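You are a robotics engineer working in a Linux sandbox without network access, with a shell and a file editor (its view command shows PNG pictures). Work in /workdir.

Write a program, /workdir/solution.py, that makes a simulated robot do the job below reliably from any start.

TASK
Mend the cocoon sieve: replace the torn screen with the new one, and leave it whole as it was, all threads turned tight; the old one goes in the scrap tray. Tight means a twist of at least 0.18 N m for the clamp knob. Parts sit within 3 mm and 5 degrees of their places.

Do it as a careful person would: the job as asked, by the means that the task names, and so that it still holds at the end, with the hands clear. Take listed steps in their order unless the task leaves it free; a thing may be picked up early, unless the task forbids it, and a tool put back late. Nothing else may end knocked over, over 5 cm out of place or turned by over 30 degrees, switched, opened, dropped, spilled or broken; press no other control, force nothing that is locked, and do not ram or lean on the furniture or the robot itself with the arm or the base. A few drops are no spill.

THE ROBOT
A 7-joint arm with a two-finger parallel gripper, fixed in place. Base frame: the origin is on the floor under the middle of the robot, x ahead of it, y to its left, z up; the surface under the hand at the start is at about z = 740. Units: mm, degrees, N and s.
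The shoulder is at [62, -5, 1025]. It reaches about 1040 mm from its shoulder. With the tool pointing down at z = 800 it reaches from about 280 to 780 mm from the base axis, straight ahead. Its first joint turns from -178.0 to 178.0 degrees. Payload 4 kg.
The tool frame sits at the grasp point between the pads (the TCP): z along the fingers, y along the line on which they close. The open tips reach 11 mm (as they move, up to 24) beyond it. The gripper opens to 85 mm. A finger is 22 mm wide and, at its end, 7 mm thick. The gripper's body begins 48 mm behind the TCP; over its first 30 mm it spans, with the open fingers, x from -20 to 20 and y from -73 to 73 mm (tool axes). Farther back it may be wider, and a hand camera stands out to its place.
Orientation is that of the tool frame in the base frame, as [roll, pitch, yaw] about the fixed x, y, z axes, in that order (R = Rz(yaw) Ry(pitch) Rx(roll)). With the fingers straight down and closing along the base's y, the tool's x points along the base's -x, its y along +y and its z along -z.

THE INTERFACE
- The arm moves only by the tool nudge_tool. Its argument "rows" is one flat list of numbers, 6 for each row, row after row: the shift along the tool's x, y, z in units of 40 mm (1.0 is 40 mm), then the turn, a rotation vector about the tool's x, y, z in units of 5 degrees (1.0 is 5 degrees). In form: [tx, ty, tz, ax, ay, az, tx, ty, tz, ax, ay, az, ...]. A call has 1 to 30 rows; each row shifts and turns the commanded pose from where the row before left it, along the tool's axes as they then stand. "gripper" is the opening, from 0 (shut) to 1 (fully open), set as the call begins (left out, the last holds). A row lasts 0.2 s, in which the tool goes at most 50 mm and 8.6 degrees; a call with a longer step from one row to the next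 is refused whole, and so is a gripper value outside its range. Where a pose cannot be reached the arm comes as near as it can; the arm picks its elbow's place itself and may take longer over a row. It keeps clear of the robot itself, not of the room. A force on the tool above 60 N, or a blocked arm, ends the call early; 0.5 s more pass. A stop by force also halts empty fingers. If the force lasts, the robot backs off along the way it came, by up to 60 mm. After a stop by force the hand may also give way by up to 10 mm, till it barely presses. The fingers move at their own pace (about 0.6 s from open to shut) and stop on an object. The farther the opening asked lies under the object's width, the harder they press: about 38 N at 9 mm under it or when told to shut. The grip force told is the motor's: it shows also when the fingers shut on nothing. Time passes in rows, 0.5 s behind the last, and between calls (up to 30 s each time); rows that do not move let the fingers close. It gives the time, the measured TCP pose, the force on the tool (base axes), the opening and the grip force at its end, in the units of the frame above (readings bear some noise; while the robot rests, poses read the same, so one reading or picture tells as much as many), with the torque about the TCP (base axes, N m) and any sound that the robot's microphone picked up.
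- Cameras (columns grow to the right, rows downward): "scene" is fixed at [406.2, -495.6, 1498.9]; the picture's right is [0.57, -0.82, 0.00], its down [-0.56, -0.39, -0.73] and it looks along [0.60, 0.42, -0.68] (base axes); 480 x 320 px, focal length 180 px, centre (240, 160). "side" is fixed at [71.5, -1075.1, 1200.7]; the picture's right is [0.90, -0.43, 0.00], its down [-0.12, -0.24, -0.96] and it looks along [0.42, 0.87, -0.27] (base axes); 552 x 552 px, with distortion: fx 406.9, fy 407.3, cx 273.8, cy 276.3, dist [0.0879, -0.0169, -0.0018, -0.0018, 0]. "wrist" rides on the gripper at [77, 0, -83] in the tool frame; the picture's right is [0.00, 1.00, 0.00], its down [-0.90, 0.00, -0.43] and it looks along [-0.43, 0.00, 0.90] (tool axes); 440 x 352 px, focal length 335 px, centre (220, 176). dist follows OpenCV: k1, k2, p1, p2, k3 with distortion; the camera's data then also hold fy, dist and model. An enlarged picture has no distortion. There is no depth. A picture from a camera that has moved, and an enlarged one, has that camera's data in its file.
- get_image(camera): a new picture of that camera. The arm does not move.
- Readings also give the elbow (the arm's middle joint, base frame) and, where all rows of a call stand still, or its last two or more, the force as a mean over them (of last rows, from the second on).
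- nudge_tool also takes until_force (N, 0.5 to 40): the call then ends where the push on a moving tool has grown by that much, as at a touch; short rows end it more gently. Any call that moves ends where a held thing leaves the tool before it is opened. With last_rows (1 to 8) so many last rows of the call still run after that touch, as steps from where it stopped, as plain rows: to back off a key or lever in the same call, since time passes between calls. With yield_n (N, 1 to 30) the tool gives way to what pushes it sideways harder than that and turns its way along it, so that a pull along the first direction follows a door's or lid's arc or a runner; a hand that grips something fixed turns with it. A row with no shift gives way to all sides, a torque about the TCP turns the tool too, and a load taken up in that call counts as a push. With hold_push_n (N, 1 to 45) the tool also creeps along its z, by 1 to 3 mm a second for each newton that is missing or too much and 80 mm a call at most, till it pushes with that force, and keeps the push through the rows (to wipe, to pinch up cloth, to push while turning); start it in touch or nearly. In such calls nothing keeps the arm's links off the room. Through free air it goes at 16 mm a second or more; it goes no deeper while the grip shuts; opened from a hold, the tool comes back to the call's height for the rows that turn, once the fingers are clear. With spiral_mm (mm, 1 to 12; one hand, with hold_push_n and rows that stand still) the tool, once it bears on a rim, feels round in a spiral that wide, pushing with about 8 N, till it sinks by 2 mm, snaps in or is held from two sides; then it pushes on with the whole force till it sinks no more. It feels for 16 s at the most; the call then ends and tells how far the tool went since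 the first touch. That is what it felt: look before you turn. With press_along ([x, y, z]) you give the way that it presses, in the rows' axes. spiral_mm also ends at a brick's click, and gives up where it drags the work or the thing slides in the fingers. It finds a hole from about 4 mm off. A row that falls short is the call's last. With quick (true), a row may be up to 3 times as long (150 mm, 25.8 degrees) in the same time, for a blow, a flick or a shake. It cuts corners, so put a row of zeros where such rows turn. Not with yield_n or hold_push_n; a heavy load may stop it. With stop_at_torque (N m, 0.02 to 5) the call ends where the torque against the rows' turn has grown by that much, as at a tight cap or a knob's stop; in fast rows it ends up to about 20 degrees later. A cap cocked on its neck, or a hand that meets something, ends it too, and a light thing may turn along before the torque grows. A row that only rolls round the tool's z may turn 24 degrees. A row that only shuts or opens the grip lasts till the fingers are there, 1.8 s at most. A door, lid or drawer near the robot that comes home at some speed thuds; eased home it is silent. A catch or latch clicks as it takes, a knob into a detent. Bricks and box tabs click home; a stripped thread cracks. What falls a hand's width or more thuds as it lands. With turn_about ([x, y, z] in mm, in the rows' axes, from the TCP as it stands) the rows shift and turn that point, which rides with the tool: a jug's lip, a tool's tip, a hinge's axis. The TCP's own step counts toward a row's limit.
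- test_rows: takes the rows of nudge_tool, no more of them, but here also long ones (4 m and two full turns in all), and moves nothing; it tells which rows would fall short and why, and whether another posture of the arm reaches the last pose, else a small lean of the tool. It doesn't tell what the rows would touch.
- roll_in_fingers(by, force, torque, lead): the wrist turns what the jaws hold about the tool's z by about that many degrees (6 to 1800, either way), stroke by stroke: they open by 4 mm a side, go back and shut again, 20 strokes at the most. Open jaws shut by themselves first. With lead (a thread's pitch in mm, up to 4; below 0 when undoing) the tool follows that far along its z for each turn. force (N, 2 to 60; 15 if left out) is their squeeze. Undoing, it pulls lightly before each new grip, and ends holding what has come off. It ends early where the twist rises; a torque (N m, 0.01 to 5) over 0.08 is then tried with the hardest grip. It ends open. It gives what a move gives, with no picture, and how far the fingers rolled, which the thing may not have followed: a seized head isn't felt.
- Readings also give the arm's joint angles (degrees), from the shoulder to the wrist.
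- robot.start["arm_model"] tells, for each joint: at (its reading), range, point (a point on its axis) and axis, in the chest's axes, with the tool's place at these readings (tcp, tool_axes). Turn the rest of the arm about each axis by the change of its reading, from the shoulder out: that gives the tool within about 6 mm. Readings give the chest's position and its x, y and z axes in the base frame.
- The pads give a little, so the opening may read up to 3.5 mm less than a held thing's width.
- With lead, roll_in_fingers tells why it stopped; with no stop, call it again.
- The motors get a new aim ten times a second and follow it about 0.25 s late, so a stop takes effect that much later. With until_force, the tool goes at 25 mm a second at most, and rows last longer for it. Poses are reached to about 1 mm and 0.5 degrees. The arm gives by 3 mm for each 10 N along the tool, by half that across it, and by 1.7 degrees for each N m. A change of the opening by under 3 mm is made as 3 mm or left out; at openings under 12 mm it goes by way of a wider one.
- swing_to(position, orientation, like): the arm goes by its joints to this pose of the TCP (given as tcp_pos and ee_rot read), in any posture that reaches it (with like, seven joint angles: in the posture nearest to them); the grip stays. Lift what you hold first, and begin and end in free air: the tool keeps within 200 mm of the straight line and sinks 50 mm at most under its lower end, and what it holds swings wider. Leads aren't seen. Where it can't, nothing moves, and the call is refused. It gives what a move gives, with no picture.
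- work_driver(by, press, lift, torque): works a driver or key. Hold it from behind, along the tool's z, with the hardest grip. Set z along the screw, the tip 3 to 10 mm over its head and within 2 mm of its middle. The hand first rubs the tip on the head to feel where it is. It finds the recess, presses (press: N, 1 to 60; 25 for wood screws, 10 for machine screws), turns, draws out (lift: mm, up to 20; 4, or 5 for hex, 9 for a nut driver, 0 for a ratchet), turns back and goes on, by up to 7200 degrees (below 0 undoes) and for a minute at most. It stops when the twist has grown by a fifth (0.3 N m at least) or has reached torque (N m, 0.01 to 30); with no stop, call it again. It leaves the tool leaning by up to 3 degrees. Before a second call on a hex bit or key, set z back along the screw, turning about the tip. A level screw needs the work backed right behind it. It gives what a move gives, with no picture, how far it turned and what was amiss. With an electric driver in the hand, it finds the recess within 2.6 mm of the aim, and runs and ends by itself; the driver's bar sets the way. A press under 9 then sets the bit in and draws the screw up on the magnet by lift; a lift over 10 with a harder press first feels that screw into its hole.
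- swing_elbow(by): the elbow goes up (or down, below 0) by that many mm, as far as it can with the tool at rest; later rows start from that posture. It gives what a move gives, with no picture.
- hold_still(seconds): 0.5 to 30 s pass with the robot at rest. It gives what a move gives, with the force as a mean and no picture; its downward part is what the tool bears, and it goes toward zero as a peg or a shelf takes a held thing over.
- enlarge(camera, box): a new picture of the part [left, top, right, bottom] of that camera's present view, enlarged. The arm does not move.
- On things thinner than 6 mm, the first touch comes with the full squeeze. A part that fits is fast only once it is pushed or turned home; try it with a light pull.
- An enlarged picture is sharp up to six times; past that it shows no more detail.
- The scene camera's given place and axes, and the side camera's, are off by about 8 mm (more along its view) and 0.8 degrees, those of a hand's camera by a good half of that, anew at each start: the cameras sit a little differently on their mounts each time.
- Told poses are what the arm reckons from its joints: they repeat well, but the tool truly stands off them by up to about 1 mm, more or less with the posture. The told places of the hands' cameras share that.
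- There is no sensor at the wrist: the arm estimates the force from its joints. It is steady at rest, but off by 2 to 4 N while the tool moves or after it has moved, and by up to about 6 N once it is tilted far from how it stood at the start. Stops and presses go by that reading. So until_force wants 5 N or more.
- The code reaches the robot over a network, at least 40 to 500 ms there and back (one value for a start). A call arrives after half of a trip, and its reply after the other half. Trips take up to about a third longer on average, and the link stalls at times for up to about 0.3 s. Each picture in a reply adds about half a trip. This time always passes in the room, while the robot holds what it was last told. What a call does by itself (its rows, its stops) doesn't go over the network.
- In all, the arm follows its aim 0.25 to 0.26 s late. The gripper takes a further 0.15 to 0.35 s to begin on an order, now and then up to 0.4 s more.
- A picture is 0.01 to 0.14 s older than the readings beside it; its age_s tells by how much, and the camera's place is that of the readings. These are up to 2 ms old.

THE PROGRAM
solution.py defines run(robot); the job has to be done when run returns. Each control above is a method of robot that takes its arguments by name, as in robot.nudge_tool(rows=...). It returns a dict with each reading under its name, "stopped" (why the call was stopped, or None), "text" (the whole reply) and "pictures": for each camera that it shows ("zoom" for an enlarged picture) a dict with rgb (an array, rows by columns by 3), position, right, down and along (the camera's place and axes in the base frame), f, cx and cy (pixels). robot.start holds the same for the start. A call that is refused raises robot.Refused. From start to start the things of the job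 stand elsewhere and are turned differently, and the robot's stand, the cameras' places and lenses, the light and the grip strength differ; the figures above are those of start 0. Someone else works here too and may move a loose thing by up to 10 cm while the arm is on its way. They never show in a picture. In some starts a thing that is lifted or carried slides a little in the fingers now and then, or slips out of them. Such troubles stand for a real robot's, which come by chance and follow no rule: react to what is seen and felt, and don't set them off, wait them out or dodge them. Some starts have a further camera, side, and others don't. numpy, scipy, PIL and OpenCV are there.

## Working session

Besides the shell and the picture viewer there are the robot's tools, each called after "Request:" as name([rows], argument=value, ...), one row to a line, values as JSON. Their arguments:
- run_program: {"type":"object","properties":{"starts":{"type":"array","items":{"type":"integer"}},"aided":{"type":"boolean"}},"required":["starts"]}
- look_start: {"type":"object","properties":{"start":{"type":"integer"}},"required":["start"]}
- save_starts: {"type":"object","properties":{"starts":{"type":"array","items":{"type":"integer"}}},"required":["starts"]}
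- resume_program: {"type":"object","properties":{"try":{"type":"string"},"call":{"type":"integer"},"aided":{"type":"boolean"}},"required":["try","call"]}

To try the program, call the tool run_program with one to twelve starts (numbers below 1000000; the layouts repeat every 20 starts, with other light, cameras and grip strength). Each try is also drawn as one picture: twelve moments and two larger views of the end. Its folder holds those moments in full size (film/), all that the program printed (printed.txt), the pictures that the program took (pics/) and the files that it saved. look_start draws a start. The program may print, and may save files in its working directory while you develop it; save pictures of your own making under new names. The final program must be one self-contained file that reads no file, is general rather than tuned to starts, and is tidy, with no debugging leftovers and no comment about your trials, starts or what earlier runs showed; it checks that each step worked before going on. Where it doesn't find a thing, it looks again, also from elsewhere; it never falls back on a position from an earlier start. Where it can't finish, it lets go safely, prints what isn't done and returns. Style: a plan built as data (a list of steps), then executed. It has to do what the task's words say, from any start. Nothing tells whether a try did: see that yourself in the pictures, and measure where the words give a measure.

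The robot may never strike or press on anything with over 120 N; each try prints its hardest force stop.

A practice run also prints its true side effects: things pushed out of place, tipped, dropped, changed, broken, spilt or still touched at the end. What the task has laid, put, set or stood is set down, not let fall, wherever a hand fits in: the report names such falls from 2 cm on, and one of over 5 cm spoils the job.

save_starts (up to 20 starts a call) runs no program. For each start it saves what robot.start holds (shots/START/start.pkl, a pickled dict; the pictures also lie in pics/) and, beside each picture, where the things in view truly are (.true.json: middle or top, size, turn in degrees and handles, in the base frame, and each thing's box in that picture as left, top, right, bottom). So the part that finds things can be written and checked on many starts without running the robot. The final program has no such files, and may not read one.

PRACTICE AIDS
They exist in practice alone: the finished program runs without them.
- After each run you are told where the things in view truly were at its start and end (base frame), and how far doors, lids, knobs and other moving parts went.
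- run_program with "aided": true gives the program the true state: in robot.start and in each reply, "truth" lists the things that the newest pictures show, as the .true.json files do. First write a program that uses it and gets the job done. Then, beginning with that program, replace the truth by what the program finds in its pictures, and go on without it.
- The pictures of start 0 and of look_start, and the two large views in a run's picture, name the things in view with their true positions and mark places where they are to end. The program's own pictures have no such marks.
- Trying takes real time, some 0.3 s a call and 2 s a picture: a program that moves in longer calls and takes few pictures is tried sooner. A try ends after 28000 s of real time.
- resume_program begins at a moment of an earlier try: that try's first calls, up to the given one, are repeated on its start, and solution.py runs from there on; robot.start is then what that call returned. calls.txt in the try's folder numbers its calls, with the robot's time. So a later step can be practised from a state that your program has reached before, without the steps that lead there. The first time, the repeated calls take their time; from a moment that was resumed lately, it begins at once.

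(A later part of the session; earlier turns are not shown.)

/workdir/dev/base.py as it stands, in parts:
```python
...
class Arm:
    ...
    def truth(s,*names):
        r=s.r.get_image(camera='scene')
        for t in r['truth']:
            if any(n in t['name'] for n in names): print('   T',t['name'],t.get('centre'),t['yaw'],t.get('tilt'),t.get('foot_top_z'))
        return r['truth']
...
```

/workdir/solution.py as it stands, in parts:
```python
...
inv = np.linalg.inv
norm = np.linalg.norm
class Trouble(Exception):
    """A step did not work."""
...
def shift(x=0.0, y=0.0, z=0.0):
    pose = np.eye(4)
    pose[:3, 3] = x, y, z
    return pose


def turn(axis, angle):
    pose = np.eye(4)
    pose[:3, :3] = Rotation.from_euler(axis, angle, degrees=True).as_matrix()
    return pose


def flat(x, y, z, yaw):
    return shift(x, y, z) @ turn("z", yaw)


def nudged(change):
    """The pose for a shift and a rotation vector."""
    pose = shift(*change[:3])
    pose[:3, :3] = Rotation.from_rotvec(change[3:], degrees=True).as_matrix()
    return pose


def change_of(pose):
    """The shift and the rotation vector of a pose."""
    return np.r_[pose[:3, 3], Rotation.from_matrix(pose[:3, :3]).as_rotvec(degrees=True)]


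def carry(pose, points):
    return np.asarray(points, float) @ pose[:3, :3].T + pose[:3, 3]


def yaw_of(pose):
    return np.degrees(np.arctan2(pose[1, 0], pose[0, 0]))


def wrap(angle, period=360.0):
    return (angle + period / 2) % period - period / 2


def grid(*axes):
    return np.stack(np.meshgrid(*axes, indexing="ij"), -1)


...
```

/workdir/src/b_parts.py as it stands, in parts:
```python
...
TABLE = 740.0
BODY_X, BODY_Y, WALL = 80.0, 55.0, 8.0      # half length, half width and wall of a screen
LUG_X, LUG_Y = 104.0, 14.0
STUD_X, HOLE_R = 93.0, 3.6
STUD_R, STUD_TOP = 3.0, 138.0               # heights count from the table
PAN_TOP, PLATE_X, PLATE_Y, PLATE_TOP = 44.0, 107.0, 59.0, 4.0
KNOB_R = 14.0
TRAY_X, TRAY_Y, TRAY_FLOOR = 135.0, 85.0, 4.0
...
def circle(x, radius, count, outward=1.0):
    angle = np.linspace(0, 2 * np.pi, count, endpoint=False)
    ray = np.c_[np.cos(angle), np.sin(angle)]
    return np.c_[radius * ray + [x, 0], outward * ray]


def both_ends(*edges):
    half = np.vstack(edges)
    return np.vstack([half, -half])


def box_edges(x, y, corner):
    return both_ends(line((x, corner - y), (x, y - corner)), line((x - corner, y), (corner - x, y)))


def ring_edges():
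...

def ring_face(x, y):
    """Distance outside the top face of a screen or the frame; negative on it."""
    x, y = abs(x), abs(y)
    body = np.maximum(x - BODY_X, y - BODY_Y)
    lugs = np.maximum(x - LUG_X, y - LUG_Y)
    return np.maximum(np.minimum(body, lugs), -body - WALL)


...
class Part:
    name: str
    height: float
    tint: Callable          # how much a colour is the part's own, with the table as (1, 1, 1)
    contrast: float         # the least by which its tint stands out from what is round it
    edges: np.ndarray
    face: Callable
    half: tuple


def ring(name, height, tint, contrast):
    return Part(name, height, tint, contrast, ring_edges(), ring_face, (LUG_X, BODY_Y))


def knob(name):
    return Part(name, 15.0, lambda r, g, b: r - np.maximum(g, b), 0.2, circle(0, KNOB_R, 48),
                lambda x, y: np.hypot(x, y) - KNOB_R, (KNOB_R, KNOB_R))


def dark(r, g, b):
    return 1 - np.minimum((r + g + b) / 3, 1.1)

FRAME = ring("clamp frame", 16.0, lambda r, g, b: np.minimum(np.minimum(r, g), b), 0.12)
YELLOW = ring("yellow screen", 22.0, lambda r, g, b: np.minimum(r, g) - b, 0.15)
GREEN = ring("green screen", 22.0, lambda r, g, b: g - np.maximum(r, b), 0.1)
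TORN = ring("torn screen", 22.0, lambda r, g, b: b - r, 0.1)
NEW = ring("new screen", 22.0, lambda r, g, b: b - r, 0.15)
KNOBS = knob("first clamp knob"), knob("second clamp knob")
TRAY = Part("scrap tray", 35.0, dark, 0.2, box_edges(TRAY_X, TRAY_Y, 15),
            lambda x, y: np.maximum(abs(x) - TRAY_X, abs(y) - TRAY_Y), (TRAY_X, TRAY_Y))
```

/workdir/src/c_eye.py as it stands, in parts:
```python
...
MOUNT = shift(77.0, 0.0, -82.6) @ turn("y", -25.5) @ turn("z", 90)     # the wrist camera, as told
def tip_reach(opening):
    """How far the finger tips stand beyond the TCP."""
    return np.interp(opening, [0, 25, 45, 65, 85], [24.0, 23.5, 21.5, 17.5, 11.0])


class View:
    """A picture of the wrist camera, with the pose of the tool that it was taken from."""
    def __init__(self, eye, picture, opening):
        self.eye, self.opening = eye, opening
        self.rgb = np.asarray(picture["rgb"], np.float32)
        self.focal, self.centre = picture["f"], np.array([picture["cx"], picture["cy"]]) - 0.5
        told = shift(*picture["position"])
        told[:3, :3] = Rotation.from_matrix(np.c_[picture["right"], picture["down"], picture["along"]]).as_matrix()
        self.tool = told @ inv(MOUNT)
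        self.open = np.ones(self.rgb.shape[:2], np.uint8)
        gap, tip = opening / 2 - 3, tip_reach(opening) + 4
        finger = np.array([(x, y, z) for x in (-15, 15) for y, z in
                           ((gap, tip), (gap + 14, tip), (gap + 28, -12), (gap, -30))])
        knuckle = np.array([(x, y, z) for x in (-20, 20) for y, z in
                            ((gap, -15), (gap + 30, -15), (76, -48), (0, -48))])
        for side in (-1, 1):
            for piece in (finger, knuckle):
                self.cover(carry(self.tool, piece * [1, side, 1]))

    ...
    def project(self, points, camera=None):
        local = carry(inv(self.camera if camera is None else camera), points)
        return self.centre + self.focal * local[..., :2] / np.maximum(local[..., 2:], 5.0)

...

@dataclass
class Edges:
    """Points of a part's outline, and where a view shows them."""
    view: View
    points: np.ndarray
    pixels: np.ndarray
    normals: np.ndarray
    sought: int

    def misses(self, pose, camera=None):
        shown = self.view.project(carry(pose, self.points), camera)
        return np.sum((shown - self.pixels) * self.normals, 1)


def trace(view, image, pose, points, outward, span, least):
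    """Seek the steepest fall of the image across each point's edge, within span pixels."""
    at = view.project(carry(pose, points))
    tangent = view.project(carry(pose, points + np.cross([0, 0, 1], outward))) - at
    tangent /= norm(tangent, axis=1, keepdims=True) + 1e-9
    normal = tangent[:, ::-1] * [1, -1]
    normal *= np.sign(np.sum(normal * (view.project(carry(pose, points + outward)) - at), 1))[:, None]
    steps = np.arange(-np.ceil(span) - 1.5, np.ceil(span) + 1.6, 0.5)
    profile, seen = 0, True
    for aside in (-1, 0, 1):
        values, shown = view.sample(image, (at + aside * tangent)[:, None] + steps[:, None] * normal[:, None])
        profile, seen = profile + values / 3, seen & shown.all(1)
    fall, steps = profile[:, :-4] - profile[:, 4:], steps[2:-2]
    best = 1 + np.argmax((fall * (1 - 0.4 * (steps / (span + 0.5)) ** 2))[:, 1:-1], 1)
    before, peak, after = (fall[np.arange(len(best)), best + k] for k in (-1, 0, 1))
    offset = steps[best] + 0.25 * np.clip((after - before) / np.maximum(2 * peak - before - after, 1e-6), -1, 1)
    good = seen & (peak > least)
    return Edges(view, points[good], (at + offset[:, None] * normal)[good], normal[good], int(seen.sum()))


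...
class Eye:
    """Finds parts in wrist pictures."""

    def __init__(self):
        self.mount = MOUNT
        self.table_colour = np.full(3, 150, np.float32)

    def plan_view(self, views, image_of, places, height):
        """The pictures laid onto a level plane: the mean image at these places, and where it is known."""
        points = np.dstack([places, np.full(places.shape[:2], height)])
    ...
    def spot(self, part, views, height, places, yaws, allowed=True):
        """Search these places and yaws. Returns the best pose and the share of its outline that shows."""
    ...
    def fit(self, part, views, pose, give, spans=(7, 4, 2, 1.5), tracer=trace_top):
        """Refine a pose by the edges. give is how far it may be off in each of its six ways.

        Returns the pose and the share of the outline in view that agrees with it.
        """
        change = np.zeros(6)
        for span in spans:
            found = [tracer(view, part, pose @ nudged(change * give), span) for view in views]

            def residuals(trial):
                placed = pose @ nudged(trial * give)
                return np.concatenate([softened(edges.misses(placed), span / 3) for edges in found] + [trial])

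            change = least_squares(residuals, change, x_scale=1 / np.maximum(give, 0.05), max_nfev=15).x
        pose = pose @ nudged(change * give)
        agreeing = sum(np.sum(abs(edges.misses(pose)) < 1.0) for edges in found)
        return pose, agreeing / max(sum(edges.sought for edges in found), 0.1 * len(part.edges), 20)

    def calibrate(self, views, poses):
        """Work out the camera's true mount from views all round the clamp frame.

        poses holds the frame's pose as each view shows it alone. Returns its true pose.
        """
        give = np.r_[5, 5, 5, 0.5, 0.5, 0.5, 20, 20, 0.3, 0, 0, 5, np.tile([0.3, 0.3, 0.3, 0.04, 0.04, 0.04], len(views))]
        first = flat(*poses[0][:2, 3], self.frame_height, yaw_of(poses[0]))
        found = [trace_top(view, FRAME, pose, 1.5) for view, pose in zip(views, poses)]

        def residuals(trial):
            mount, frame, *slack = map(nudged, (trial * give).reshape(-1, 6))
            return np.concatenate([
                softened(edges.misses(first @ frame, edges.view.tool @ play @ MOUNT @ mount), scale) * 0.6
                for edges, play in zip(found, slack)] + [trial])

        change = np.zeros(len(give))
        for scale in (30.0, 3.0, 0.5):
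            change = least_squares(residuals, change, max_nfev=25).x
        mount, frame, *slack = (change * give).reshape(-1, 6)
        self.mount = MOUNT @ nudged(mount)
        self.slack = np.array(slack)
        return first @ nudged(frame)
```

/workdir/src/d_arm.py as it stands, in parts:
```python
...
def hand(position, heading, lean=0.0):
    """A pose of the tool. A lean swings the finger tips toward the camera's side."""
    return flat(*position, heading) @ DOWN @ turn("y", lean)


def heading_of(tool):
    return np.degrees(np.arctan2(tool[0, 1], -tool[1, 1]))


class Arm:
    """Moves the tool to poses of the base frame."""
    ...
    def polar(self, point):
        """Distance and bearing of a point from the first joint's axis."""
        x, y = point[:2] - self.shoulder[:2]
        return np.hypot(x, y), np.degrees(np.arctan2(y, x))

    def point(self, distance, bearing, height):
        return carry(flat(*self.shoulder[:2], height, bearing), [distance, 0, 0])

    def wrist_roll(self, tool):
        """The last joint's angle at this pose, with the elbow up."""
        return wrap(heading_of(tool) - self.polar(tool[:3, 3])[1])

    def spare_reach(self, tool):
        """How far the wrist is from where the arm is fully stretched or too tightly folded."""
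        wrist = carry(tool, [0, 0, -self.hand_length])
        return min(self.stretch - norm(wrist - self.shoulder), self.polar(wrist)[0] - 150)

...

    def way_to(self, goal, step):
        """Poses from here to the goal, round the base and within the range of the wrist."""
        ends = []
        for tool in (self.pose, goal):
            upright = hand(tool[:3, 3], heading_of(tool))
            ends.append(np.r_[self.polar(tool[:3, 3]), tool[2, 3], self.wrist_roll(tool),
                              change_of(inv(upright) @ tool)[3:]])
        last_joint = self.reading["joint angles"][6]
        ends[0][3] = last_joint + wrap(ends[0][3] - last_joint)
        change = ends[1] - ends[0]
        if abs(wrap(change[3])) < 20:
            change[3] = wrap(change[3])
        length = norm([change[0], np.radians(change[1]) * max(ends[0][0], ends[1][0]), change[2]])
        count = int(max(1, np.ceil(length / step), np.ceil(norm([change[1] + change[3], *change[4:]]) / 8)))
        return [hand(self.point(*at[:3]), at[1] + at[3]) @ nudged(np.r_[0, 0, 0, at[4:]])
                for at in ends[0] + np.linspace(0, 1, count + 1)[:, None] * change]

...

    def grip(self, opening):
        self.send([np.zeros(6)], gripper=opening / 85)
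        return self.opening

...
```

View /workdir/v.png

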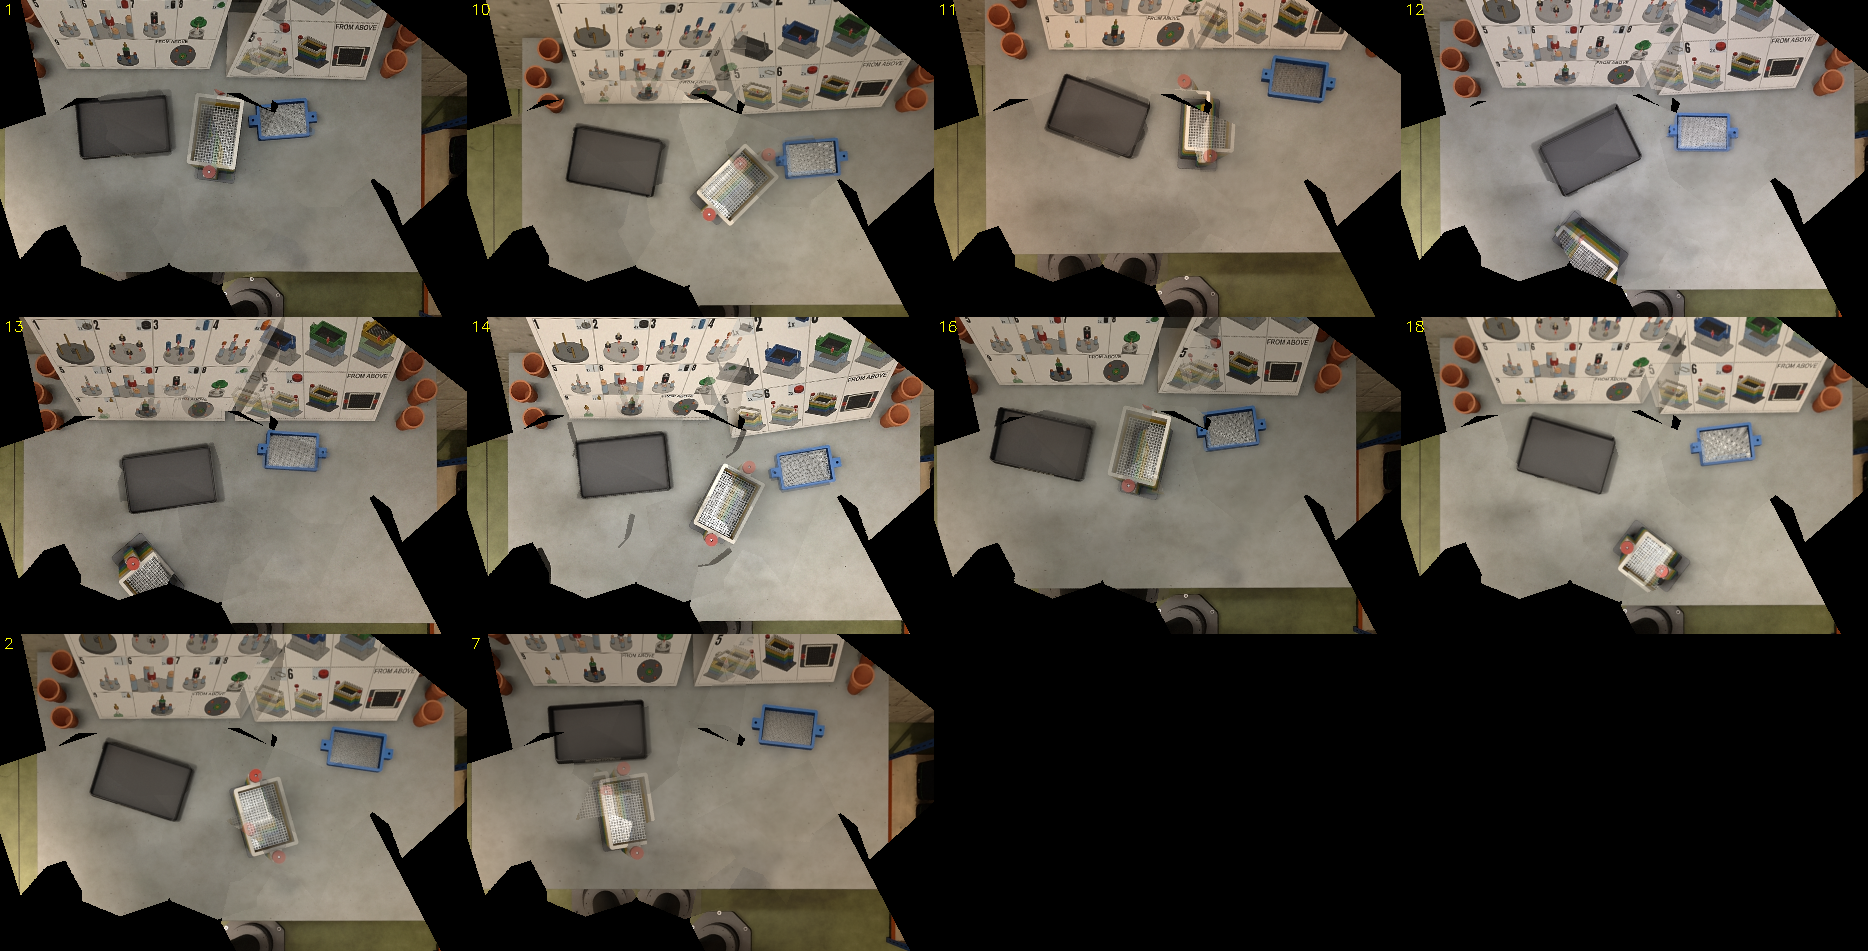

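```bash
cd /workdir; python3 - <<'E'
s=open('src/d_arm.py').read()
a=s.index('    def way_to(');b=s.index('    def grip(')
s=s[:a]+'''    def way(self, goals, step):
        """Poses from here through the goals, round the base and within the range of the wrist."""
        stations = []
        for tool in (self.pose, *goals):
            upright = hand(tool[:3, 3], heading_of(tool))
            stations.append(np.r_[self.polar(tool[:3, 3]), tool[2, 3], self.wrist_roll(tool),
                                  change_of(inv(upright) @ tool)[3:]])
        here, last_joint = stations[0], self.reading["joint angles"][6]
        here[3] = last_joint + wrap(here[3] - last_joint)
        poses = [self.pose]
        for station in stations[1:]:
            change = station - here
            if abs(wrap(change[3])) < 10:
                change[3] = wrap(change[3])
            length = norm([change[0], np.radians(change[1]) * max(here[0], station[0]), change[2]])
            count = int(max(1, np.ceil(length / step), np.ceil(norm([change[1] + change[3], *change[4:]]) / 8)))
            poses += [hand(self.point(*at[:3]), at[1] + at[3]) @ nudged(np.r_[0, 0, 0, at[4:]])
                      for at in here + np.linspace(0, 1, count + 1)[1:, None] * change]
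            here = here + change
        return poses

    def send(self, steps, **options):
        """Run steps of the tool, in mm and degrees. Returns why the arm stopped early, if it did."""
        rows = np.array(steps, float) / [40, 40, 40, 5, 5, 5]
        for first in range(0, len(rows), 30):
            if stopped := self.call("nudge_tool", rows=rows[first:first + 30].ravel().tolist(), **options):
                return stopped
        return None

    def try_go(self, *goals, step=40.0, **options):
        at, *poses = self.way(goals, step)
        steps = []
        for pose in poses:      # the arm takes tenths, so what is rounded off goes into the next step
            steps.append(np.round(change_of(inv(at) @ pose), 1))
            at = at @ nudged(steps[-1])
        return self.send(steps, **options)

    def go(self, *goals, **options):
        if stopped := self.try_go(*goals, **options):
            raise Trouble(f"the arm was stopped ({stopped})")
        if norm(self.pose[:3, 3] - goals[-1][:3, 3]) > 6:
            raise Trouble("the arm fell short of its goal")

    def feel(self, goal, step=3.0, force=6.0, **options):
        """Go slowly until something is met. Returns how much of the way was left."""
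        met = self.try_go(goal, step=step, until_force=force, **options)
        return norm(self.pose[:3, 3] - goal[:3, 3]) if met else 0.0

    def raised(self, tool, height):
        """The pose lifted to this height, and drawn in if it were out of reach there."""
        tool = shift(0, 0, max(0.0, height - tool[2, 3])) @ tool
        distance, bearing = self.polar(tool[:3, 3])
        inward = shift(*(self.point(-5, bearing, 0) - self.point(0, bearing, 0)))
        while distance > 500 and self.spare_reach(tool) < 6:
            tool, distance = inward @ tool, distance - 5
        return tool

    def travel(self, goal, height, **options):
        """Go up to this height, across, and down to the goal."""
        goals = [self.raised(self.pose, height), self.raised(goal, height), goal]
        before = [self.pose] + goals
        self.go(*[one for one, last in zip(goals[:2], before) if norm(one - last) > 2 and norm(one - goal) > 2],
                goal, **options)

'''+s[b:]
open('src/d_arm.py','w').write(s)

s=open('src/b_parts.py').read()
s=s.replace('''def knob(name):
    return Part(name, 15.0, lambda r, g, b: r - np.maximum(g, b), 0.2, circle(0, KNOB_R, 48),
                lambda x, y: np.hypot(x, y) - KNOB_R, (KNOB_R, KNOB_R))
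''','''def knob(name):
    return Part(name, 15.0, red, 0.2, circle(0, KNOB_R, 48), (KNOB_R, KNOB_R))


def red(r, g, b):
    return r - np.maximum(g, b)
''')
a=s.index('def ring_face');b=s.index('@dataclass')
s=s[:a]+s[b:]
s=s.replace("    face: Callable\n","").replace("ring_edges(), ring_face,","ring_edges(),")
s=s.replace('''box_edges(TRAY_X, TRAY_Y, 15),
            lambda x, y: np.maximum(abs(x) - TRAY_X, abs(y) - TRAY_Y), (TRAY_X, TRAY_Y))''','''box_edges(TRAY_X, TRAY_Y, 15), (TRAY_X, TRAY_Y))
KNOB_PAIR = Part("sieve", 15.0, red, 0.3, both_ends(circle(STUD_X, KNOB_R, 32)), (PLATE_X, PLATE_Y))
SCREENS = TORN, GREEN, YELLOW, FRAME        # as they are stacked, from the pan up''')
open('src/b_parts.py','w').write(s)

s=open('src/c_eye.py').read()
s=s.replace('''        self.open = np.ones(self.rgb.shape[:2], np.uint8)
        gap, tip = opening / 2 - 3, tip_reach(opening) + 4
''','''        self.mask_fingers()

    def mask_fingers(self):
        self.open = np.ones(self.rgb.shape[:2], np.uint8)
        gap, tip = self.opening / 2 - 3, tip_reach(self.opening) + 4
''')
s=s.replace("def calibrate(self, views, poses):","def calibrate(self, views, poses, height):").replace("self.frame_height","height").replace("        self.slack = np.array(slack)\n","")
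s=s.replace("mount, frame, *slack = (change * give).reshape(-1, 6)","mount, frame = (change * give).reshape(-1, 6)[:2]")
s=s.replace('''        agreeing = sum(np.sum(abs(edges.misses(pose)) < 1.0) for edges in found)
        return pose, agreeing / max(sum(edges.sought for edges in found), 0.1 * len(part.edges), 20)
''','''        agreeing = sum(edges.weights[abs(edges.misses(pose)) < 1.0].sum(0) for edges in found)
        return pose, min(agreeing / np.maximum(sum(edges.sought for edges in found), 12))
''')
s=s.replace("    sought: int\n","    weights: np.ndarray     # how much each point says about the part's x and y\n    sought: np.ndarray      # the same, summed over all points in view\n")
s=s.replace("    return Edges(view, points[good], (at + offset[:, None] * normal)[good], normal[good], int(seen.sum()))",
"    weights = outward[:, :2] ** 2\n    return Edges(view, points[good], (at + offset[:, None] * normal)[good], normal[good],\n                 weights[good], weights[seen].sum(0))")
s=s.replace("Returns the pose and the share of the outline in view that agrees with it.","Returns the pose and the share of the outline in view that agrees with it,\n        lengthwise or across, whichever is less.")
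open('src/c_eye.py','w').write(s)
E
cat > src/e_job.py <<'E'
# ---------------------------------------------------------------- the job

PLACES = grid(np.arange(150.0, 1150.0, 3.0), np.arange(-900.0, 600.0, 3.0))
ALL_YAWS = np.arange(0.0, 180.0, 3.0)
# distance, bearing and lean of the tool for a look over the whole table, and for a second one
SURVEYS = ([(400, 22, 16), (400, -18, 16), (400, -58, 16), (640, -48, 35), (640, -20, 35), (640, 8, 35)],
           [(660, 25, 42), (700, -8, 48), (700, -38, 48), (560, -68, 32), (520, -35, 24), (500, 2, 22), (430, 42, 20)])
ON_TABLE = np.array([5, 5, 0.7, 0.1, 0.1, 3])       # how far a pose may be off, in its six ways
UNSURE = np.array([6, 6, 6, 0.5, 0.5, 3])
IN_FINGERS = np.array([6, 1, 4, 2, 6, 0.5])
CLEAR = 205.0           # height over the table at which the hand and its load pass over everything
PITCH, STROKE, THREAD_TURNS = 1.0, 320.0, 7.5
KNOB_OPENING = 40.0


@dataclass(frozen=True, eq=False)
class Grasp:
    tool: np.ndarray        # the tool's pose in the part's frame
    thickness: float

    @property
    def opening(self):
        return self.thickness + 16


def wall_grasps(lean=0.0, along=18.0):
    """Pinches of a long wall. The camera then sees the nearer lug."""
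    height = 24 * np.cos(np.radians(lean)) + 11 * np.sin(np.radians(lean)) - 13.5
    along -= 24 * np.sin(np.radians(lean))
    return [Grasp(turn("z", end) @ hand([along, side * (BODY_Y - WALL / 2), height], 0, lean), WALL)
            for end in (0, 180) for side in (-1, 1)]


def lug_grasps(lean):
    """Pinches of a lug and the short wall behind it."""
    height = 23 * np.cos(np.radians(lean)) + 11 * np.sin(np.radians(lean)) - 14
    thickness = LUG_X - BODY_X + WALL
    return [Grasp(turn("z", end) @ hand([LUG_X - thickness / 2, -side * 14 * np.sin(np.radians(lean)), height],
                                        side * 90, lean), thickness) for end in (0, 180) for side in (-1, 1)]


def knob_grasp(heading):
    return Grasp(hand([0, 0, 11.0], heading), 2 * KNOB_R)


def hand_points(opening):
    """Points all over the outside of the gripper and its camera, in the tool's frame."""
    gap = opening / 2
    boxes = [(-11, 11, gap + 8, 0, 24), (-16, 16, gap + 26, -25, 0), (-20, 20, gap + 34, -60, -25),
             (-46, 46, 46, -220, -65), (55, 105, 25, -115, -60)]
    return np.vstack([grid(np.linspace(back, front, 3), np.linspace(-side, side, 5), np.linspace(top, end, 4))
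                      .reshape(-1, 3) for back, front, side, top, end in boxes])


def footprint(pose, half, margin):
    local = carry(inv(pose), np.dstack([PLACES, np.zeros(PLACES.shape[:2])]))
    return (abs(local[..., 0]) < half[0] + margin) & (abs(local[..., 1]) < half[1] + margin)


def around(pose, radius, cell=2.0):
    """Places for a search near a pose, and which of them lie within the radius."""
    axis = np.arange(-radius - 170, radius + 170, cell)
    places = grid(pose[0, 3] + axis, pose[1, 3] + axis)
    return places, norm(places - pose[:2, 3], axis=-1) <= radius


def same_way(pose, like):
    """The parts look the same end for end: of the two poses, the one that is turned like the other."""
    return pose @ turn("z", 180) if pose[:3, 0] @ like[:3, 0] < 0 else pose


class Job:
    """What is known of the table, and the steps of the repair."""

    def __init__(self, robot):
        self.robot, self.arm, self.eye = robot, Arm(robot), Eye()
        self.table = TABLE
        self.pan = None             # the pan's pose, at the height of the table
        self.stack = list(SCREENS)
        self.loose = {}             # the poses of what lies on the table
        self.bare = None            # where the table showed bare
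        self.held = self.grasp = self.in_hand = None
        self.survey_views = []

    # ---- looking

    def look(self):
        return View(self.eye, self.robot.get_image(camera="wrist")["pictures"]["wrist"], self.arm.opening)

    def travel(self, goal, **options):
        self.arm.travel(goal, self.table + CLEAR, **options)

    def survey(self, stations):
        views = []
        if abs(self.arm.polar(self.arm.pose[:3, 3])[1] - stations[0][1]) > 45:
            stations = stations[2::-1] + stations[:2:-1]
        for distance, bearing, lean in stations:
            self.travel(hand(self.arm.point(distance, bearing, self.table + 410), bearing, lean), gripper=1.0)
            views.append(self.look())
        return views

    def map_table(self):
        """Mark where the table is bare: even, of its own colour, and all of a piece."""
        colours, known = self.eye.plan_view(self.survey_views, View.colours, PLACES, self.table)
        colours = cv2.GaussianBlur(colours.astype(np.float32), (0, 0), 1.0)
        light = np.maximum(colours.mean(-1), 0.01)
        even = norm(np.gradient(light), axis=0) < 0.06
        grey = np.ptp(colours, axis=-1) < 0.16 * light
        bare = (known & even & grey & (light > 0.6) & (light < 1.35)).astype(np.uint8)
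        _, pieces, sizes, _ = cv2.connectedComponentsWithStats(bare, connectivity=4)
        self.bare = pieces == 1 + np.argmax(sizes[1:, cv2.CC_STAT_AREA])

    def find_things(self):
        wanted = {KNOB_PAIR: self.seat_height(FRAME) + KNOB_PAIR.height, NEW: NEW.height, TRAY: TRAY.height}
        for stations in SURVEYS:
            self.survey_views += self.survey(stations)
            rgb, known = self.eye.plan_view(self.survey_views, lambda view: view.rgb, PLACES, self.table)
            near = abs(norm(PLACES - self.arm.point(500, -20, 0)[:2], axis=-1)) < 280
            self.eye.table_colour = np.median(rgb[known & near], 0).astype(np.float32)
            found = {part: self.eye.spot(part, self.survey_views, self.table + height, PLACES, ALL_YAWS)
                     for part, height in wanted.items()}
            missing = [part.name for part, (_, score) in found.items() if score < 0.5]
            if not missing:
                break
        else:
            raise Trouble("not found: " + ", ".join(missing))
        self.loose = {part: pose for part, (pose, _) in found.items()}
        self.place_pan(self.loose.pop(KNOB_PAIR))
        self.map_table()

    def place_pan(self, pose):
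        pose = flat(*pose[:2, 3], self.table, yaw_of(pose))
        self.pan = pose if self.pan is None else same_way(pose, self.pan)

    def seat_height(self, part):
        """Height over the table of a part's top face in the finished sieve."""
        level = SCREENS.index(TORN if part is NEW else part)
        return PAN_TOP + sum(one.height for one in SCREENS[:level + 1])

    def seat(self, part):
        if part in KNOBS:
            return self.pan @ shift(STUD_X * (1 - 2 * KNOBS.index(part)), 0, self.seat_height(FRAME) + part.height)
        return self.pan @ shift(0, 0, self.seat_height(part))

    def sight(self, part, views, guess, radius, give=ON_TABLE):
        """The part's pose if it shows within the radius of the guess, else None."""
        places, allowed = around(guess, radius)
        yaws = [0] if part in KNOBS else ALL_YAWS if radius > 40 else yaw_of(guess) + np.arange(-12, 13, 3)
        pose, _ = self.eye.spot(part, views, guess[2, 3], places, yaws, allowed)
        pose, agreement = self.eye.fit(part, views, pose, give)
        return same_way(pose, guess) if agreement > 0.55 else None

    def touch_table(self):
        """Feel how high the table is."""
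        tool = self.find_room(KNOBS[0], knob_grasp(self.arm.polar(self.pan[:3, 3])[1]), self.pan)[1]
        tool[2, 3] = self.table + tip_reach(0)
        self.travel(shift(0, 0, 25) @ tool, gripper=0.0)
        if not self.arm.feel(shift(0, 0, 4) @ tool, step=4) and not self.arm.feel(shift(0, 0, -25) @ tool, step=1):
            raise Trouble("the table was not felt")
        rise = self.arm.pose[2, 3] - tool[2, 3]
        self.table += rise
        self.pan = shift(0, 0, rise) @ self.pan
        self.loose = {part: shift(0, 0, rise) @ pose for part, pose in self.loose.items()}

    def calibrate(self):
        """Look at the sieve from four sides to learn how the camera sits on the hand."""
        views, poses = [], []
        bearing = self.arm.polar(self.pan[:3, 3])[1]
        for roll, height in ((-135, 150), (-45, 105), (45, 150), (135, 105)):
            top = self.seat(FRAME)
            tool = hand(top[:3, 3] + [0, 0, height], bearing + roll) @ shift(0.4 * height - 50)
            self.travel(self.arm.raised(tool, 0), gripper=1.0)
            view = self.look()
            if (pose := self.sight(FRAME, [view], top, 30, UNSURE)) is not None:
                views.append(view)
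                poses.append(pose)
        if len(views) < 3:
            raise Trouble("the clamp frame does not show")
        self.place_pan(self.eye.calibrate(views, poses, self.seat(FRAME)[2, 3]))
        for view in self.survey_views:
            view.mask_fingers()
        self.map_table()

    # ---- choosing

    def strain(self, tool, opening, at_sieve=False):
        """How awkward a pose of the hand is; infinite if it is out of reach or would hit something."""
        spare, roll = self.arm.spare_reach(tool), abs(self.arm.wrist_roll(tool))
        if spare < 8 or roll > 150:
            return np.inf
        if not at_sieve:
            points = carry(inv(self.pan) @ tool, hand_points(opening))
            if np.all(abs(points) < [PLATE_X + 12, PLATE_Y + 12, STUD_TOP + 15], axis=1).any():
                return np.inf
        return max(0, 90 - spare) + max(0, roll - 80) / 2

    def find_room(self, part, grasp, near):
        """A bare place to lay a part down, close to a pose. Returns the part's pose and the tool's."""
        free = self.bare & ~footprint(self.pan, (PLATE_X, PLATE_Y), 15)
        for other, pose in self.loose.items():
            if other is not part:
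                free &= ~footprint(pose, other.half, 10)
        axis = np.arange(-150.0, 151.0, 3.0)
        square = np.dstack([grid(axis, axis), np.zeros((len(axis), len(axis)))])
        choices = []
        for yaw in yaw_of(near) + np.arange(-180, 180, 15):
            shape = np.all(abs(carry(turn("z", -yaw), square))[..., :2] < np.add(part.half, (12, 22)), -1)
            blocked = cv2.filter2D((~free).astype(np.float32), -1, shape.astype(np.float32))
            for place in PLACES[::4, ::4][blocked[::4, ::4] < 0.5]:
                choices.append((norm(place - near[:2, 3]) + abs(wrap(yaw - yaw_of(near))), *place, yaw))
        best = np.inf, None
        for cost, x, y, yaw in sorted(choices):
            if cost > best[0]:
                break
            pose = flat(x, y, self.table + part.height, yaw)
            cost += 3 * self.strain(pose @ grasp.tool, grasp.opening)
            if cost < best[0]:
                best = cost, pose
        if best[1] is None:
            raise Trouble(f"there is no room for the {part.name}")
        return best[1], best[1] @ grasp.tool

    # ---- handling

    def close_on(self, part, grasp, pose):
        """From above the part, reach down and grip it."""
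        tool = pose @ grasp.tool
        self.arm.go(shift(0, 0, 20) @ tool, step=25)
        if self.arm.feel(tool) > 3:
            raise Trouble(f"the fingers met something on the way to the {part.name}")
        if abs(self.arm.grip(0) - grasp.thickness) > 4:
            raise Trouble(f"the fingers missed the {part.name}")
        self.held, self.grasp, self.in_hand = part, grasp, inv(grasp.tool)

    def check_hold(self):
        """See how the part now sits in the fingers."""
        part = self.held
        if abs(self.arm.opening - self.grasp.thickness) > 4:
            self.held = None
            raise Trouble(f"the {part.name} slipped out of the fingers")
        view = self.look()
        give = np.array([3, 3, 3, 0, 0, 0.]) if part in KNOBS else IN_FINGERS
        pose, agreement = self.eye.fit(part, [view], view.tool @ self.in_hand, give, (16, 8, 4, 2, 1.5))
        self.in_hand = inv(view.tool) @ pose
        return agreement

    def let_go(self):
        self.arm.grip(self.grasp.opening)
        self.held = None
        self.arm.go(shift(0, 0, 30) @ self.arm.pose, step=15)

    def set_down(self, pose):
        """Lower the held part to this pose, till what is under it takes its weight."""
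        self.travel(shift(0, 0, 30) @ pose @ inv(self.in_hand))
        self.check_hold()
        tool = pose @ inv(self.in_hand)
        if self.arm.feel(shift(0, 0, 3) @ tool, step=4) > 2:
            raise Trouble(f"something is in the way of the {self.held.name}")
        self.arm.feel(shift(0, 0, -1) @ tool, step=1, force=5)
        self.let_go()

    def park(self, part):
        pose, _ = self.find_room(part, self.grasp, self.arm.pose @ self.in_hand)
        self.set_down(pose)
        self.loose[part] = pose

    def take_off(self, part):
        """Lift the top screen, or the frame, off the studs."""
        grasp = min(wall_grasps(), key=lambda one: self.strain(self.seat(part) @ one.tool, one.opening, True))
        self.travel(self.arm.raised(shift(0, 0, 60) @ self.seat(part) @ grasp.tool, self.table + 185),
                    gripper=grasp.opening / 85)
        pose = self.sight(part, [self.look()], self.seat(part), 20)
        if pose is None:
            raise Trouble(f"the {part.name} does not show on the sieve")
        self.place_pan(pose)
        self.close_on(part, grasp, pose)
        self.check_hold()
        rise = STUD_TOP + part.height - self.seat_height(part) + 6
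        if self.arm.feel(shift(0, 0, rise) @ self.arm.pose, step=5, force=8):
            raise Trouble(f"the {part.name} sticks on the studs")
        self.stack.remove(part)
        self.check_hold()

    def scrap(self, part):
        tray = self.loose[TRAY]
        poses = [tray @ shift(0, 0, TRAY_FLOOR + part.height - TRAY.height) @ turn("z", end)
                 @ shift(0, -8 * np.sign(self.grasp.tool[1, 3])) for end in (0, 180)]
        self.set_down(min(poses, key=lambda pose: self.strain(pose @ self.grasp.tool, self.grasp.opening)))

    def unscrew(self, knob):
        seat = self.seat(knob)
        grasp = knob_grasp(self.arm.polar(seat[:3, 3])[1] - STROKE / 2 - yaw_of(seat))
        self.travel(shift(0, 0, 40) @ seat @ grasp.tool, gripper=grasp.opening / 85)
        pose = self.sight(knob, [self.look()], seat, 20)
        if pose is None:
            raise Trouble(f"the {knob.name} does not show")
        self.close_on(knob, grasp, shift(*(pose - seat)[:3, 3]) @ seat)
        rise = PITCH * STROKE / 360
        for stroke in range(int(np.ceil(THREAD_TURNS * 360 / STROKE))):
            if stroke:
                self.arm.grip(KNOB_OPENING)
                self.arm.roll(STROKE)
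                self.arm.grip(0)
            self.arm.roll(-STROKE, -rise)
        if self.arm.feel(shift(0, 0, 15) @ self.arm.pose, step=2):
            raise Trouble(f"the {knob.name} does not come off")
        self.check_hold()


PLAN = [
    (Job.find_things,), (Job.touch_table,), (Job.calibrate,),
    (Job.unscrew, KNOBS[0]), (Job.park, KNOBS[0]), (Job.unscrew, KNOBS[1]), (Job.park, KNOBS[1]),
    (Job.take_off, FRAME), (Job.park, FRAME), (Job.take_off, YELLOW), (Job.park, YELLOW),
    (Job.take_off, GREEN), (Job.park, GREEN), (Job.take_off, TORN), (Job.scrap, TORN),
]
E
cat > dev/tail.py <<'E'

# ================= development harness
import pickle, time as _time, traceback, base64, zlib, sys as _sys
np.set_printoptions(precision=2, suppress=True, linewidth=250)
PARTS = {p.name: p for p in (FRAME, YELLOW, GREEN, TORN, NEW, TRAY, KNOB_PAIR, *KNOBS)}
class _P(pickle.Pickler):
    def persistent_id(s, o):
        return o.name if isinstance(o, Part) else None
class _U(pickle.Unpickler):
    def persistent_load(s, n): return PARTS[n]
def _dump(o):
    import io; f = io.BytesIO(); _P(f).dump(o); return zlib.compress(f.getvalue())
def _load(b):
    import io; return _U(io.BytesIO(zlib.decompress(b))).load()
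LOG = []
def log(*a):
    LOG.append(' '.join(str(x) for x in a))
def _callers():
    f = _sys._getframe(2); out = []
    while f:
        if isinstance(f.f_locals.get('self'), Job): out.append(f.f_code.co_name)
        f = f.f_back
    return '<'.join(out[:4])
class Spy:
    def __init__(s, robot):
        s._r = robot; s.start = robot.start; s.Refused = robot.Refused; s.n = 0; s.meta = []; s.truth = {}; s.job = None
    def __getattr__(s, name):
        def call(**kw):
            r = getattr(s._r, name)(**kw); s.n += 1
            k = dict(kw)
            if 'rows' in k:
                rows = np.reshape(k.pop('rows'), (-1, 6)); k['n'] = len(rows); k['sum'] = (rows.sum(0) * [40, 40, 40, 5, 5, 5]).round(1).tolist()
            if 'gripper' in k: k['gripper'] = round(float(k['gripper']) * 85)
            k = {a: (round(float(b), 2) if isinstance(b, (float, np.floating)) else b) for a, b in k.items()}
            if r.get('pictures'):
                j = s.job
                s.meta.append(dict(n=s.n, tag=_callers(), kw=kw, opening=j.arm.opening, truth=r.get('truth'), held=j.held.name if j.held else None, in_hand=j.in_hand, pan=j.pan, table=j.table, mount=j.eye.mount, colour=j.eye.table_colour, stack=[p.name for p in j.stack], loose={p.name: v for p, v in j.loose.items()}))
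                tr = []
                for t in r.get('truth') or []:
                    if 'centre' in t and any(w in t['name'] for w in ('screen', 'clamp', 'pan', 'tray')):
                        v = (t['name'], *t['centre'], t['yaw'], t.get('tilt'))
                        if v not in s.truth: s.truth[v] = 1; tr.append(' '.join(str(x) for x in v))
                log(f'#{s.n} pic{len(s.meta) - 1}', _callers(), k if name != 'get_image' else '', ('TRUTH ' + '; '.join(tr)) if tr else '')
            elif 'tcp_pos' in r:
                extra = [x[:160] for x in r['text'].split('\n') if not x.startswith(('time', 'tcp_pos', 'ee_rot', 'force:', 'moment', 'width', 'grasp_f', 'joint', 'elbow', 'chest', 'mean force', 'stopped in row'))]
                log(f'#{s.n} t{r["time"]}', _callers(), name if name != 'nudge_tool' else '', k, r['tcp_pos'], r['ee_rot'], 'F', r['force'], 'M', r['moment'], 'w', r['width'], 'J', [round(x) for x in r['joint angles']], ('STOP ' + r['stopped'][:90]) if r['stopped'] else '', extra or '')
            else: log(f'#{s.n}', name, k, r['text'][:300])
            return r
        return call
def _wrap(cls, name, fmt):
    f = getattr(cls, name)
    def g(self, *a, **k):
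        r = f(self, *a, **k); log('     ', name, fmt(self, a, r)); return r
    g.__name__ = name
    setattr(cls, name, g)
def _pp(p): return 'None' if p is None else f'{p[:3, 3]} yaw {yaw_of(p):.2f} tilt {change_of(inv(flat(0, 0, 0, yaw_of(p))) @ p)[3:5]}'
_wrap(Eye, 'fit', lambda s, a, r: f'{a[0].name} {_pp(r[0])} q {r[1]:.2f}')
_wrap(Eye, 'spot', lambda s, a, r: f'{a[0].name} {_pp(r[0])} s {r[1]:.2f}')
_wrap(Eye, 'calibrate', lambda s, a, r: f'{_pp(r)} mount {change_of(inv(MOUNT) @ s.mount)}')
_wrap(Job, 'check_hold', lambda s, a, r: f'slid {change_of(s.grasp.tool @ s.in_hand)}')
SKIP = ('robot', 'arm', 'eye', 'survey_views')
def _state(job): return _dump(({k: v for k, v in vars(job).items() if k not in SKIP}, vars(job.eye)))
def _finish(spy, states):
    open('log.txt', 'w').write('\n'.join(LOG) + '\n')
    pickle.dump(dict(meta=spy.meta, states=states), open('meta.pkl', 'wb'))
def run(robot):
    spy = Spy(robot); job = spy.job = Job(spy); states = {}; first = 0
    if RESUME:
        first, blob = RESUME; a, b = _load(base64.b64decode(blob)); vars(job).update(a); vars(job.eye).update(b)
    try:
        if 'experiment' in globals(): return experiment(job, first)
        for i, (step, *args) in enumerate(PLAN):
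            if i < first: continue
            if i >= LAST: break
            states[i] = (spy.n, _state(job)); log(f'==== step {i} after call {spy.n}', step.__name__, [getattr(a, 'name', a) for a in args])
            if hasattr(job, 'attempt'): job.attempt(step, *args)
            else: step(job, *args)
            states[i + 1] = (spy.n, _state(job))
            if 'after' in globals(): after(job, i)
        print('DONE')
    except Exception as e:
        log(traceback.format_exc()); print('FAILED', repr(e)[:200])
    finally:
        _finish(spy, states)
E
cat > dev/build.py <<'E'
import sys,glob,pickle,base64,argparse
ap=argparse.ArgumentParser();ap.add_argument('--resume');ap.add_argument('--step',type=int);ap.add_argument('--last',type=int,default=999);ap.add_argument('--extra');ap.add_argument('--final',action='store_true')
a=ap.parse_args()
src=''.join(open(f).read() for f in sorted(glob.glob('/workdir/src/*.py')))
if not a.final:
    res=None
    if a.resume:
        n,blob=pickle.load(open(f'/workdir/runs/{a.resume}/meta.pkl','rb'))['states'][a.step]
        res=(a.step,base64.b64encode(blob).decode());print('resume at call (within that try)',n)
    src+=f'\nRESUME={res!r}\nLAST={a.last}\n'+open('/workdir/dev/tail.py').read()
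    if a.extra: src+=open(a.extra).read()
open('/workdir/solution.py','w').write(src);compile(src,'solution.py','exec')
E
cat > dev/x1.py <<'E'
def after(job,i):
    step,*args=PLAN[i]
    if step.__name__=='take_off':
        # pictures of the pan past the held part
        t=job.arm.pose; side=np.sign((inv(t)@job.pan)[1,3])
        job.travel(job.arm.raised(t@shift(-15,side*125,0),job.table+CLEAR)); job.look()
        job.travel(job.arm.raised(t@shift(-15,side*125,0),job.table+CLEAR+50)); job.look()
        if args[0] in (TORN,YELLOW):
            job.travel(job.arm.raised(t@shift(10,side*100,0),job.table+CLEAR)); v=job.look()
            for sx in (-1,1):
                u=v.project(carry(job.pan,[sx*93,0,128])).round()
                if 40<u[0]<400 and 32<u[1]<320: job.robot.enlarge(camera='wrist',box=[int(u[0]-40),int(u[1]-32),int(u[0]+40),int(u[1]+32)])
    if step.__name__=='scrap':
        job.look()
        for h in (0,90):
            job.travel(hand(job.pan[:3,3]+[0,0,260],yaw_of(job.pan)+h+(0 if abs(wrap(yaw_of(job.pan)+h))<120 else 180)),gripper=1.0); job.look()
        if 'side' in job.robot.start['pictures']: job.robot.get_image(camera='side')
E
python3 dev/build.py --extra dev/x1.py
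```

```text
(no output)
```

Request:
run_program(starts=[0,5], aided=true)

```text
start 0: the program ran to its end; ended at 171 s after 64 calls; force stops 0; side effects: sv nut0 is still touched; picture: runs/007_start0/film.png
truly, at the start (base frame, mm): sieve pan middle [373.0, 46.0, 809.0], turned -151.0 degrees; new screen middle [642.0, -361.0, 751.0], turned -86.0 degrees; green screen middle [373.0, 46.0, 817.0], turned -151.0 degrees; yellow screen middle [373.0, 46.0, 839.0], turned -151.0 degrees; clamp frame middle [373.0, 46.0, 858.0], turned -151.0 degrees; clamp knob middle [454.0, 92.0, 873.0], turned -151.0 degrees; clamp knob middle [292.0, 1.0, 873.0], turned -151.0 degrees; torn screen middle [373.0, 46.0, 795.0], turned -151.0 degrees; scrap tray top [626.0, 6.0, 744.0], turned -99.0 degrees
truly, at the end (base frame, mm): sieve pan middle [373.0, 46.0, 809.0], turned -151.0 degrees; new screen middle [642.0, -361.0, 751.0], turned -86.0 degrees; green screen middle [373.0, 46.0, 817.0], turned -151.0 degrees; yellow screen middle [373.0, 46.0, 839.0], turned -151.0 degrees; clamp frame middle [373.0, 46.0, 858.0], turned -151.0 degrees; clamp knob middle [454.0, 92.0, 896.0], turned -154.0 degrees; clamp knob middle [292.0, 1.0, 873.0], turned -151.0 degrees; torn screen middle [373.0, 46.0, 795.0], turned -151.0 degrees; scrap tray top [626.0, 6.0, 744.0], turned -99.0 degrees; scrap tray middle [626.0, 6.0, 757.0], turned -99.0 degrees; small clay pot middle [785.0, 330.0, 768.0], turned -90.0 degrees; aerator leaflet middle [889.0, 35.0, 873.0], turned -90.0 degrees
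FAILED PicklingError("Can't pickle <class '<run_path>.Grasp'>: import of module '<run_path>' failed")

start 5: the program ran to its end; ended at 168 s after 64 calls; force stops 0; side effects: sv nut0 is still touched; picture: runs/007_start5/film.png
truly, at the start (base frame, mm): sieve pan middle [460.0, -119.0, 809.0], turned -172.0 degrees; new screen middle [693.0, -477.0, 751.0], turned -91.0 degrees; green screen middle [460.0, -119.0, 817.0], turned -172.0 degrees; yellow screen middle [460.0, -119.0, 839.0], turned -172.0 degrees; clamp frame middle [460.0, -119.0, 858.0], turned -172.0 degrees; clamp knob middle [552.0, -107.0, 873.0], turned -172.0 degrees; clamp knob middle [368.0, -132.0, 873.0], turned -172.0 degrees; torn screen middle [460.0, -119.0, 795.0], turned -172.0 degrees; scrap tray top [683.0, -14.0, 744.0], turned -89.0 degrees; scrap tray middle [683.0, -14.0, 757.0], turned -89.0 degrees
truly, at the end (base frame, mm): sieve pan middle [461.0, -119.0, 809.0], turned -172.0 degrees; new screen middle [693.0, -477.0, 751.0], turned -91.0 degrees; green screen middle [461.0, -119.0, 817.0], turned -172.0 degrees; yellow screen middle [461.0, -119.0, 839.0], turned -172.0 degrees; clamp frame middle [461.0, -119.0, 858.0], turned -172.0 degrees; clamp knob middle [553.0, -107.0, 895.0], turned -175.0 degrees; clamp knob middle [369.0, -132.0, 873.0], turned -172.0 degrees; torn screen middle [461.0, -119.0, 795.0], turned -172.0 degrees; scrap tray top [683.0, -14.0, 744.0], turned -89.0 degrees; scrap tray middle [683.0, -14.0, 757.0], turned -89.0 degrees; aerator leaflet middle [889.0, -65.0, 873.0], turned -90.0 degrees; small clay pot middle [785.0, 230.0, 768.0], turned -90.0 degrees
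FAILED PicklingError("Can't pickle <class '<run_path>.Grasp'>: import of module '<run_path>' failed")
```

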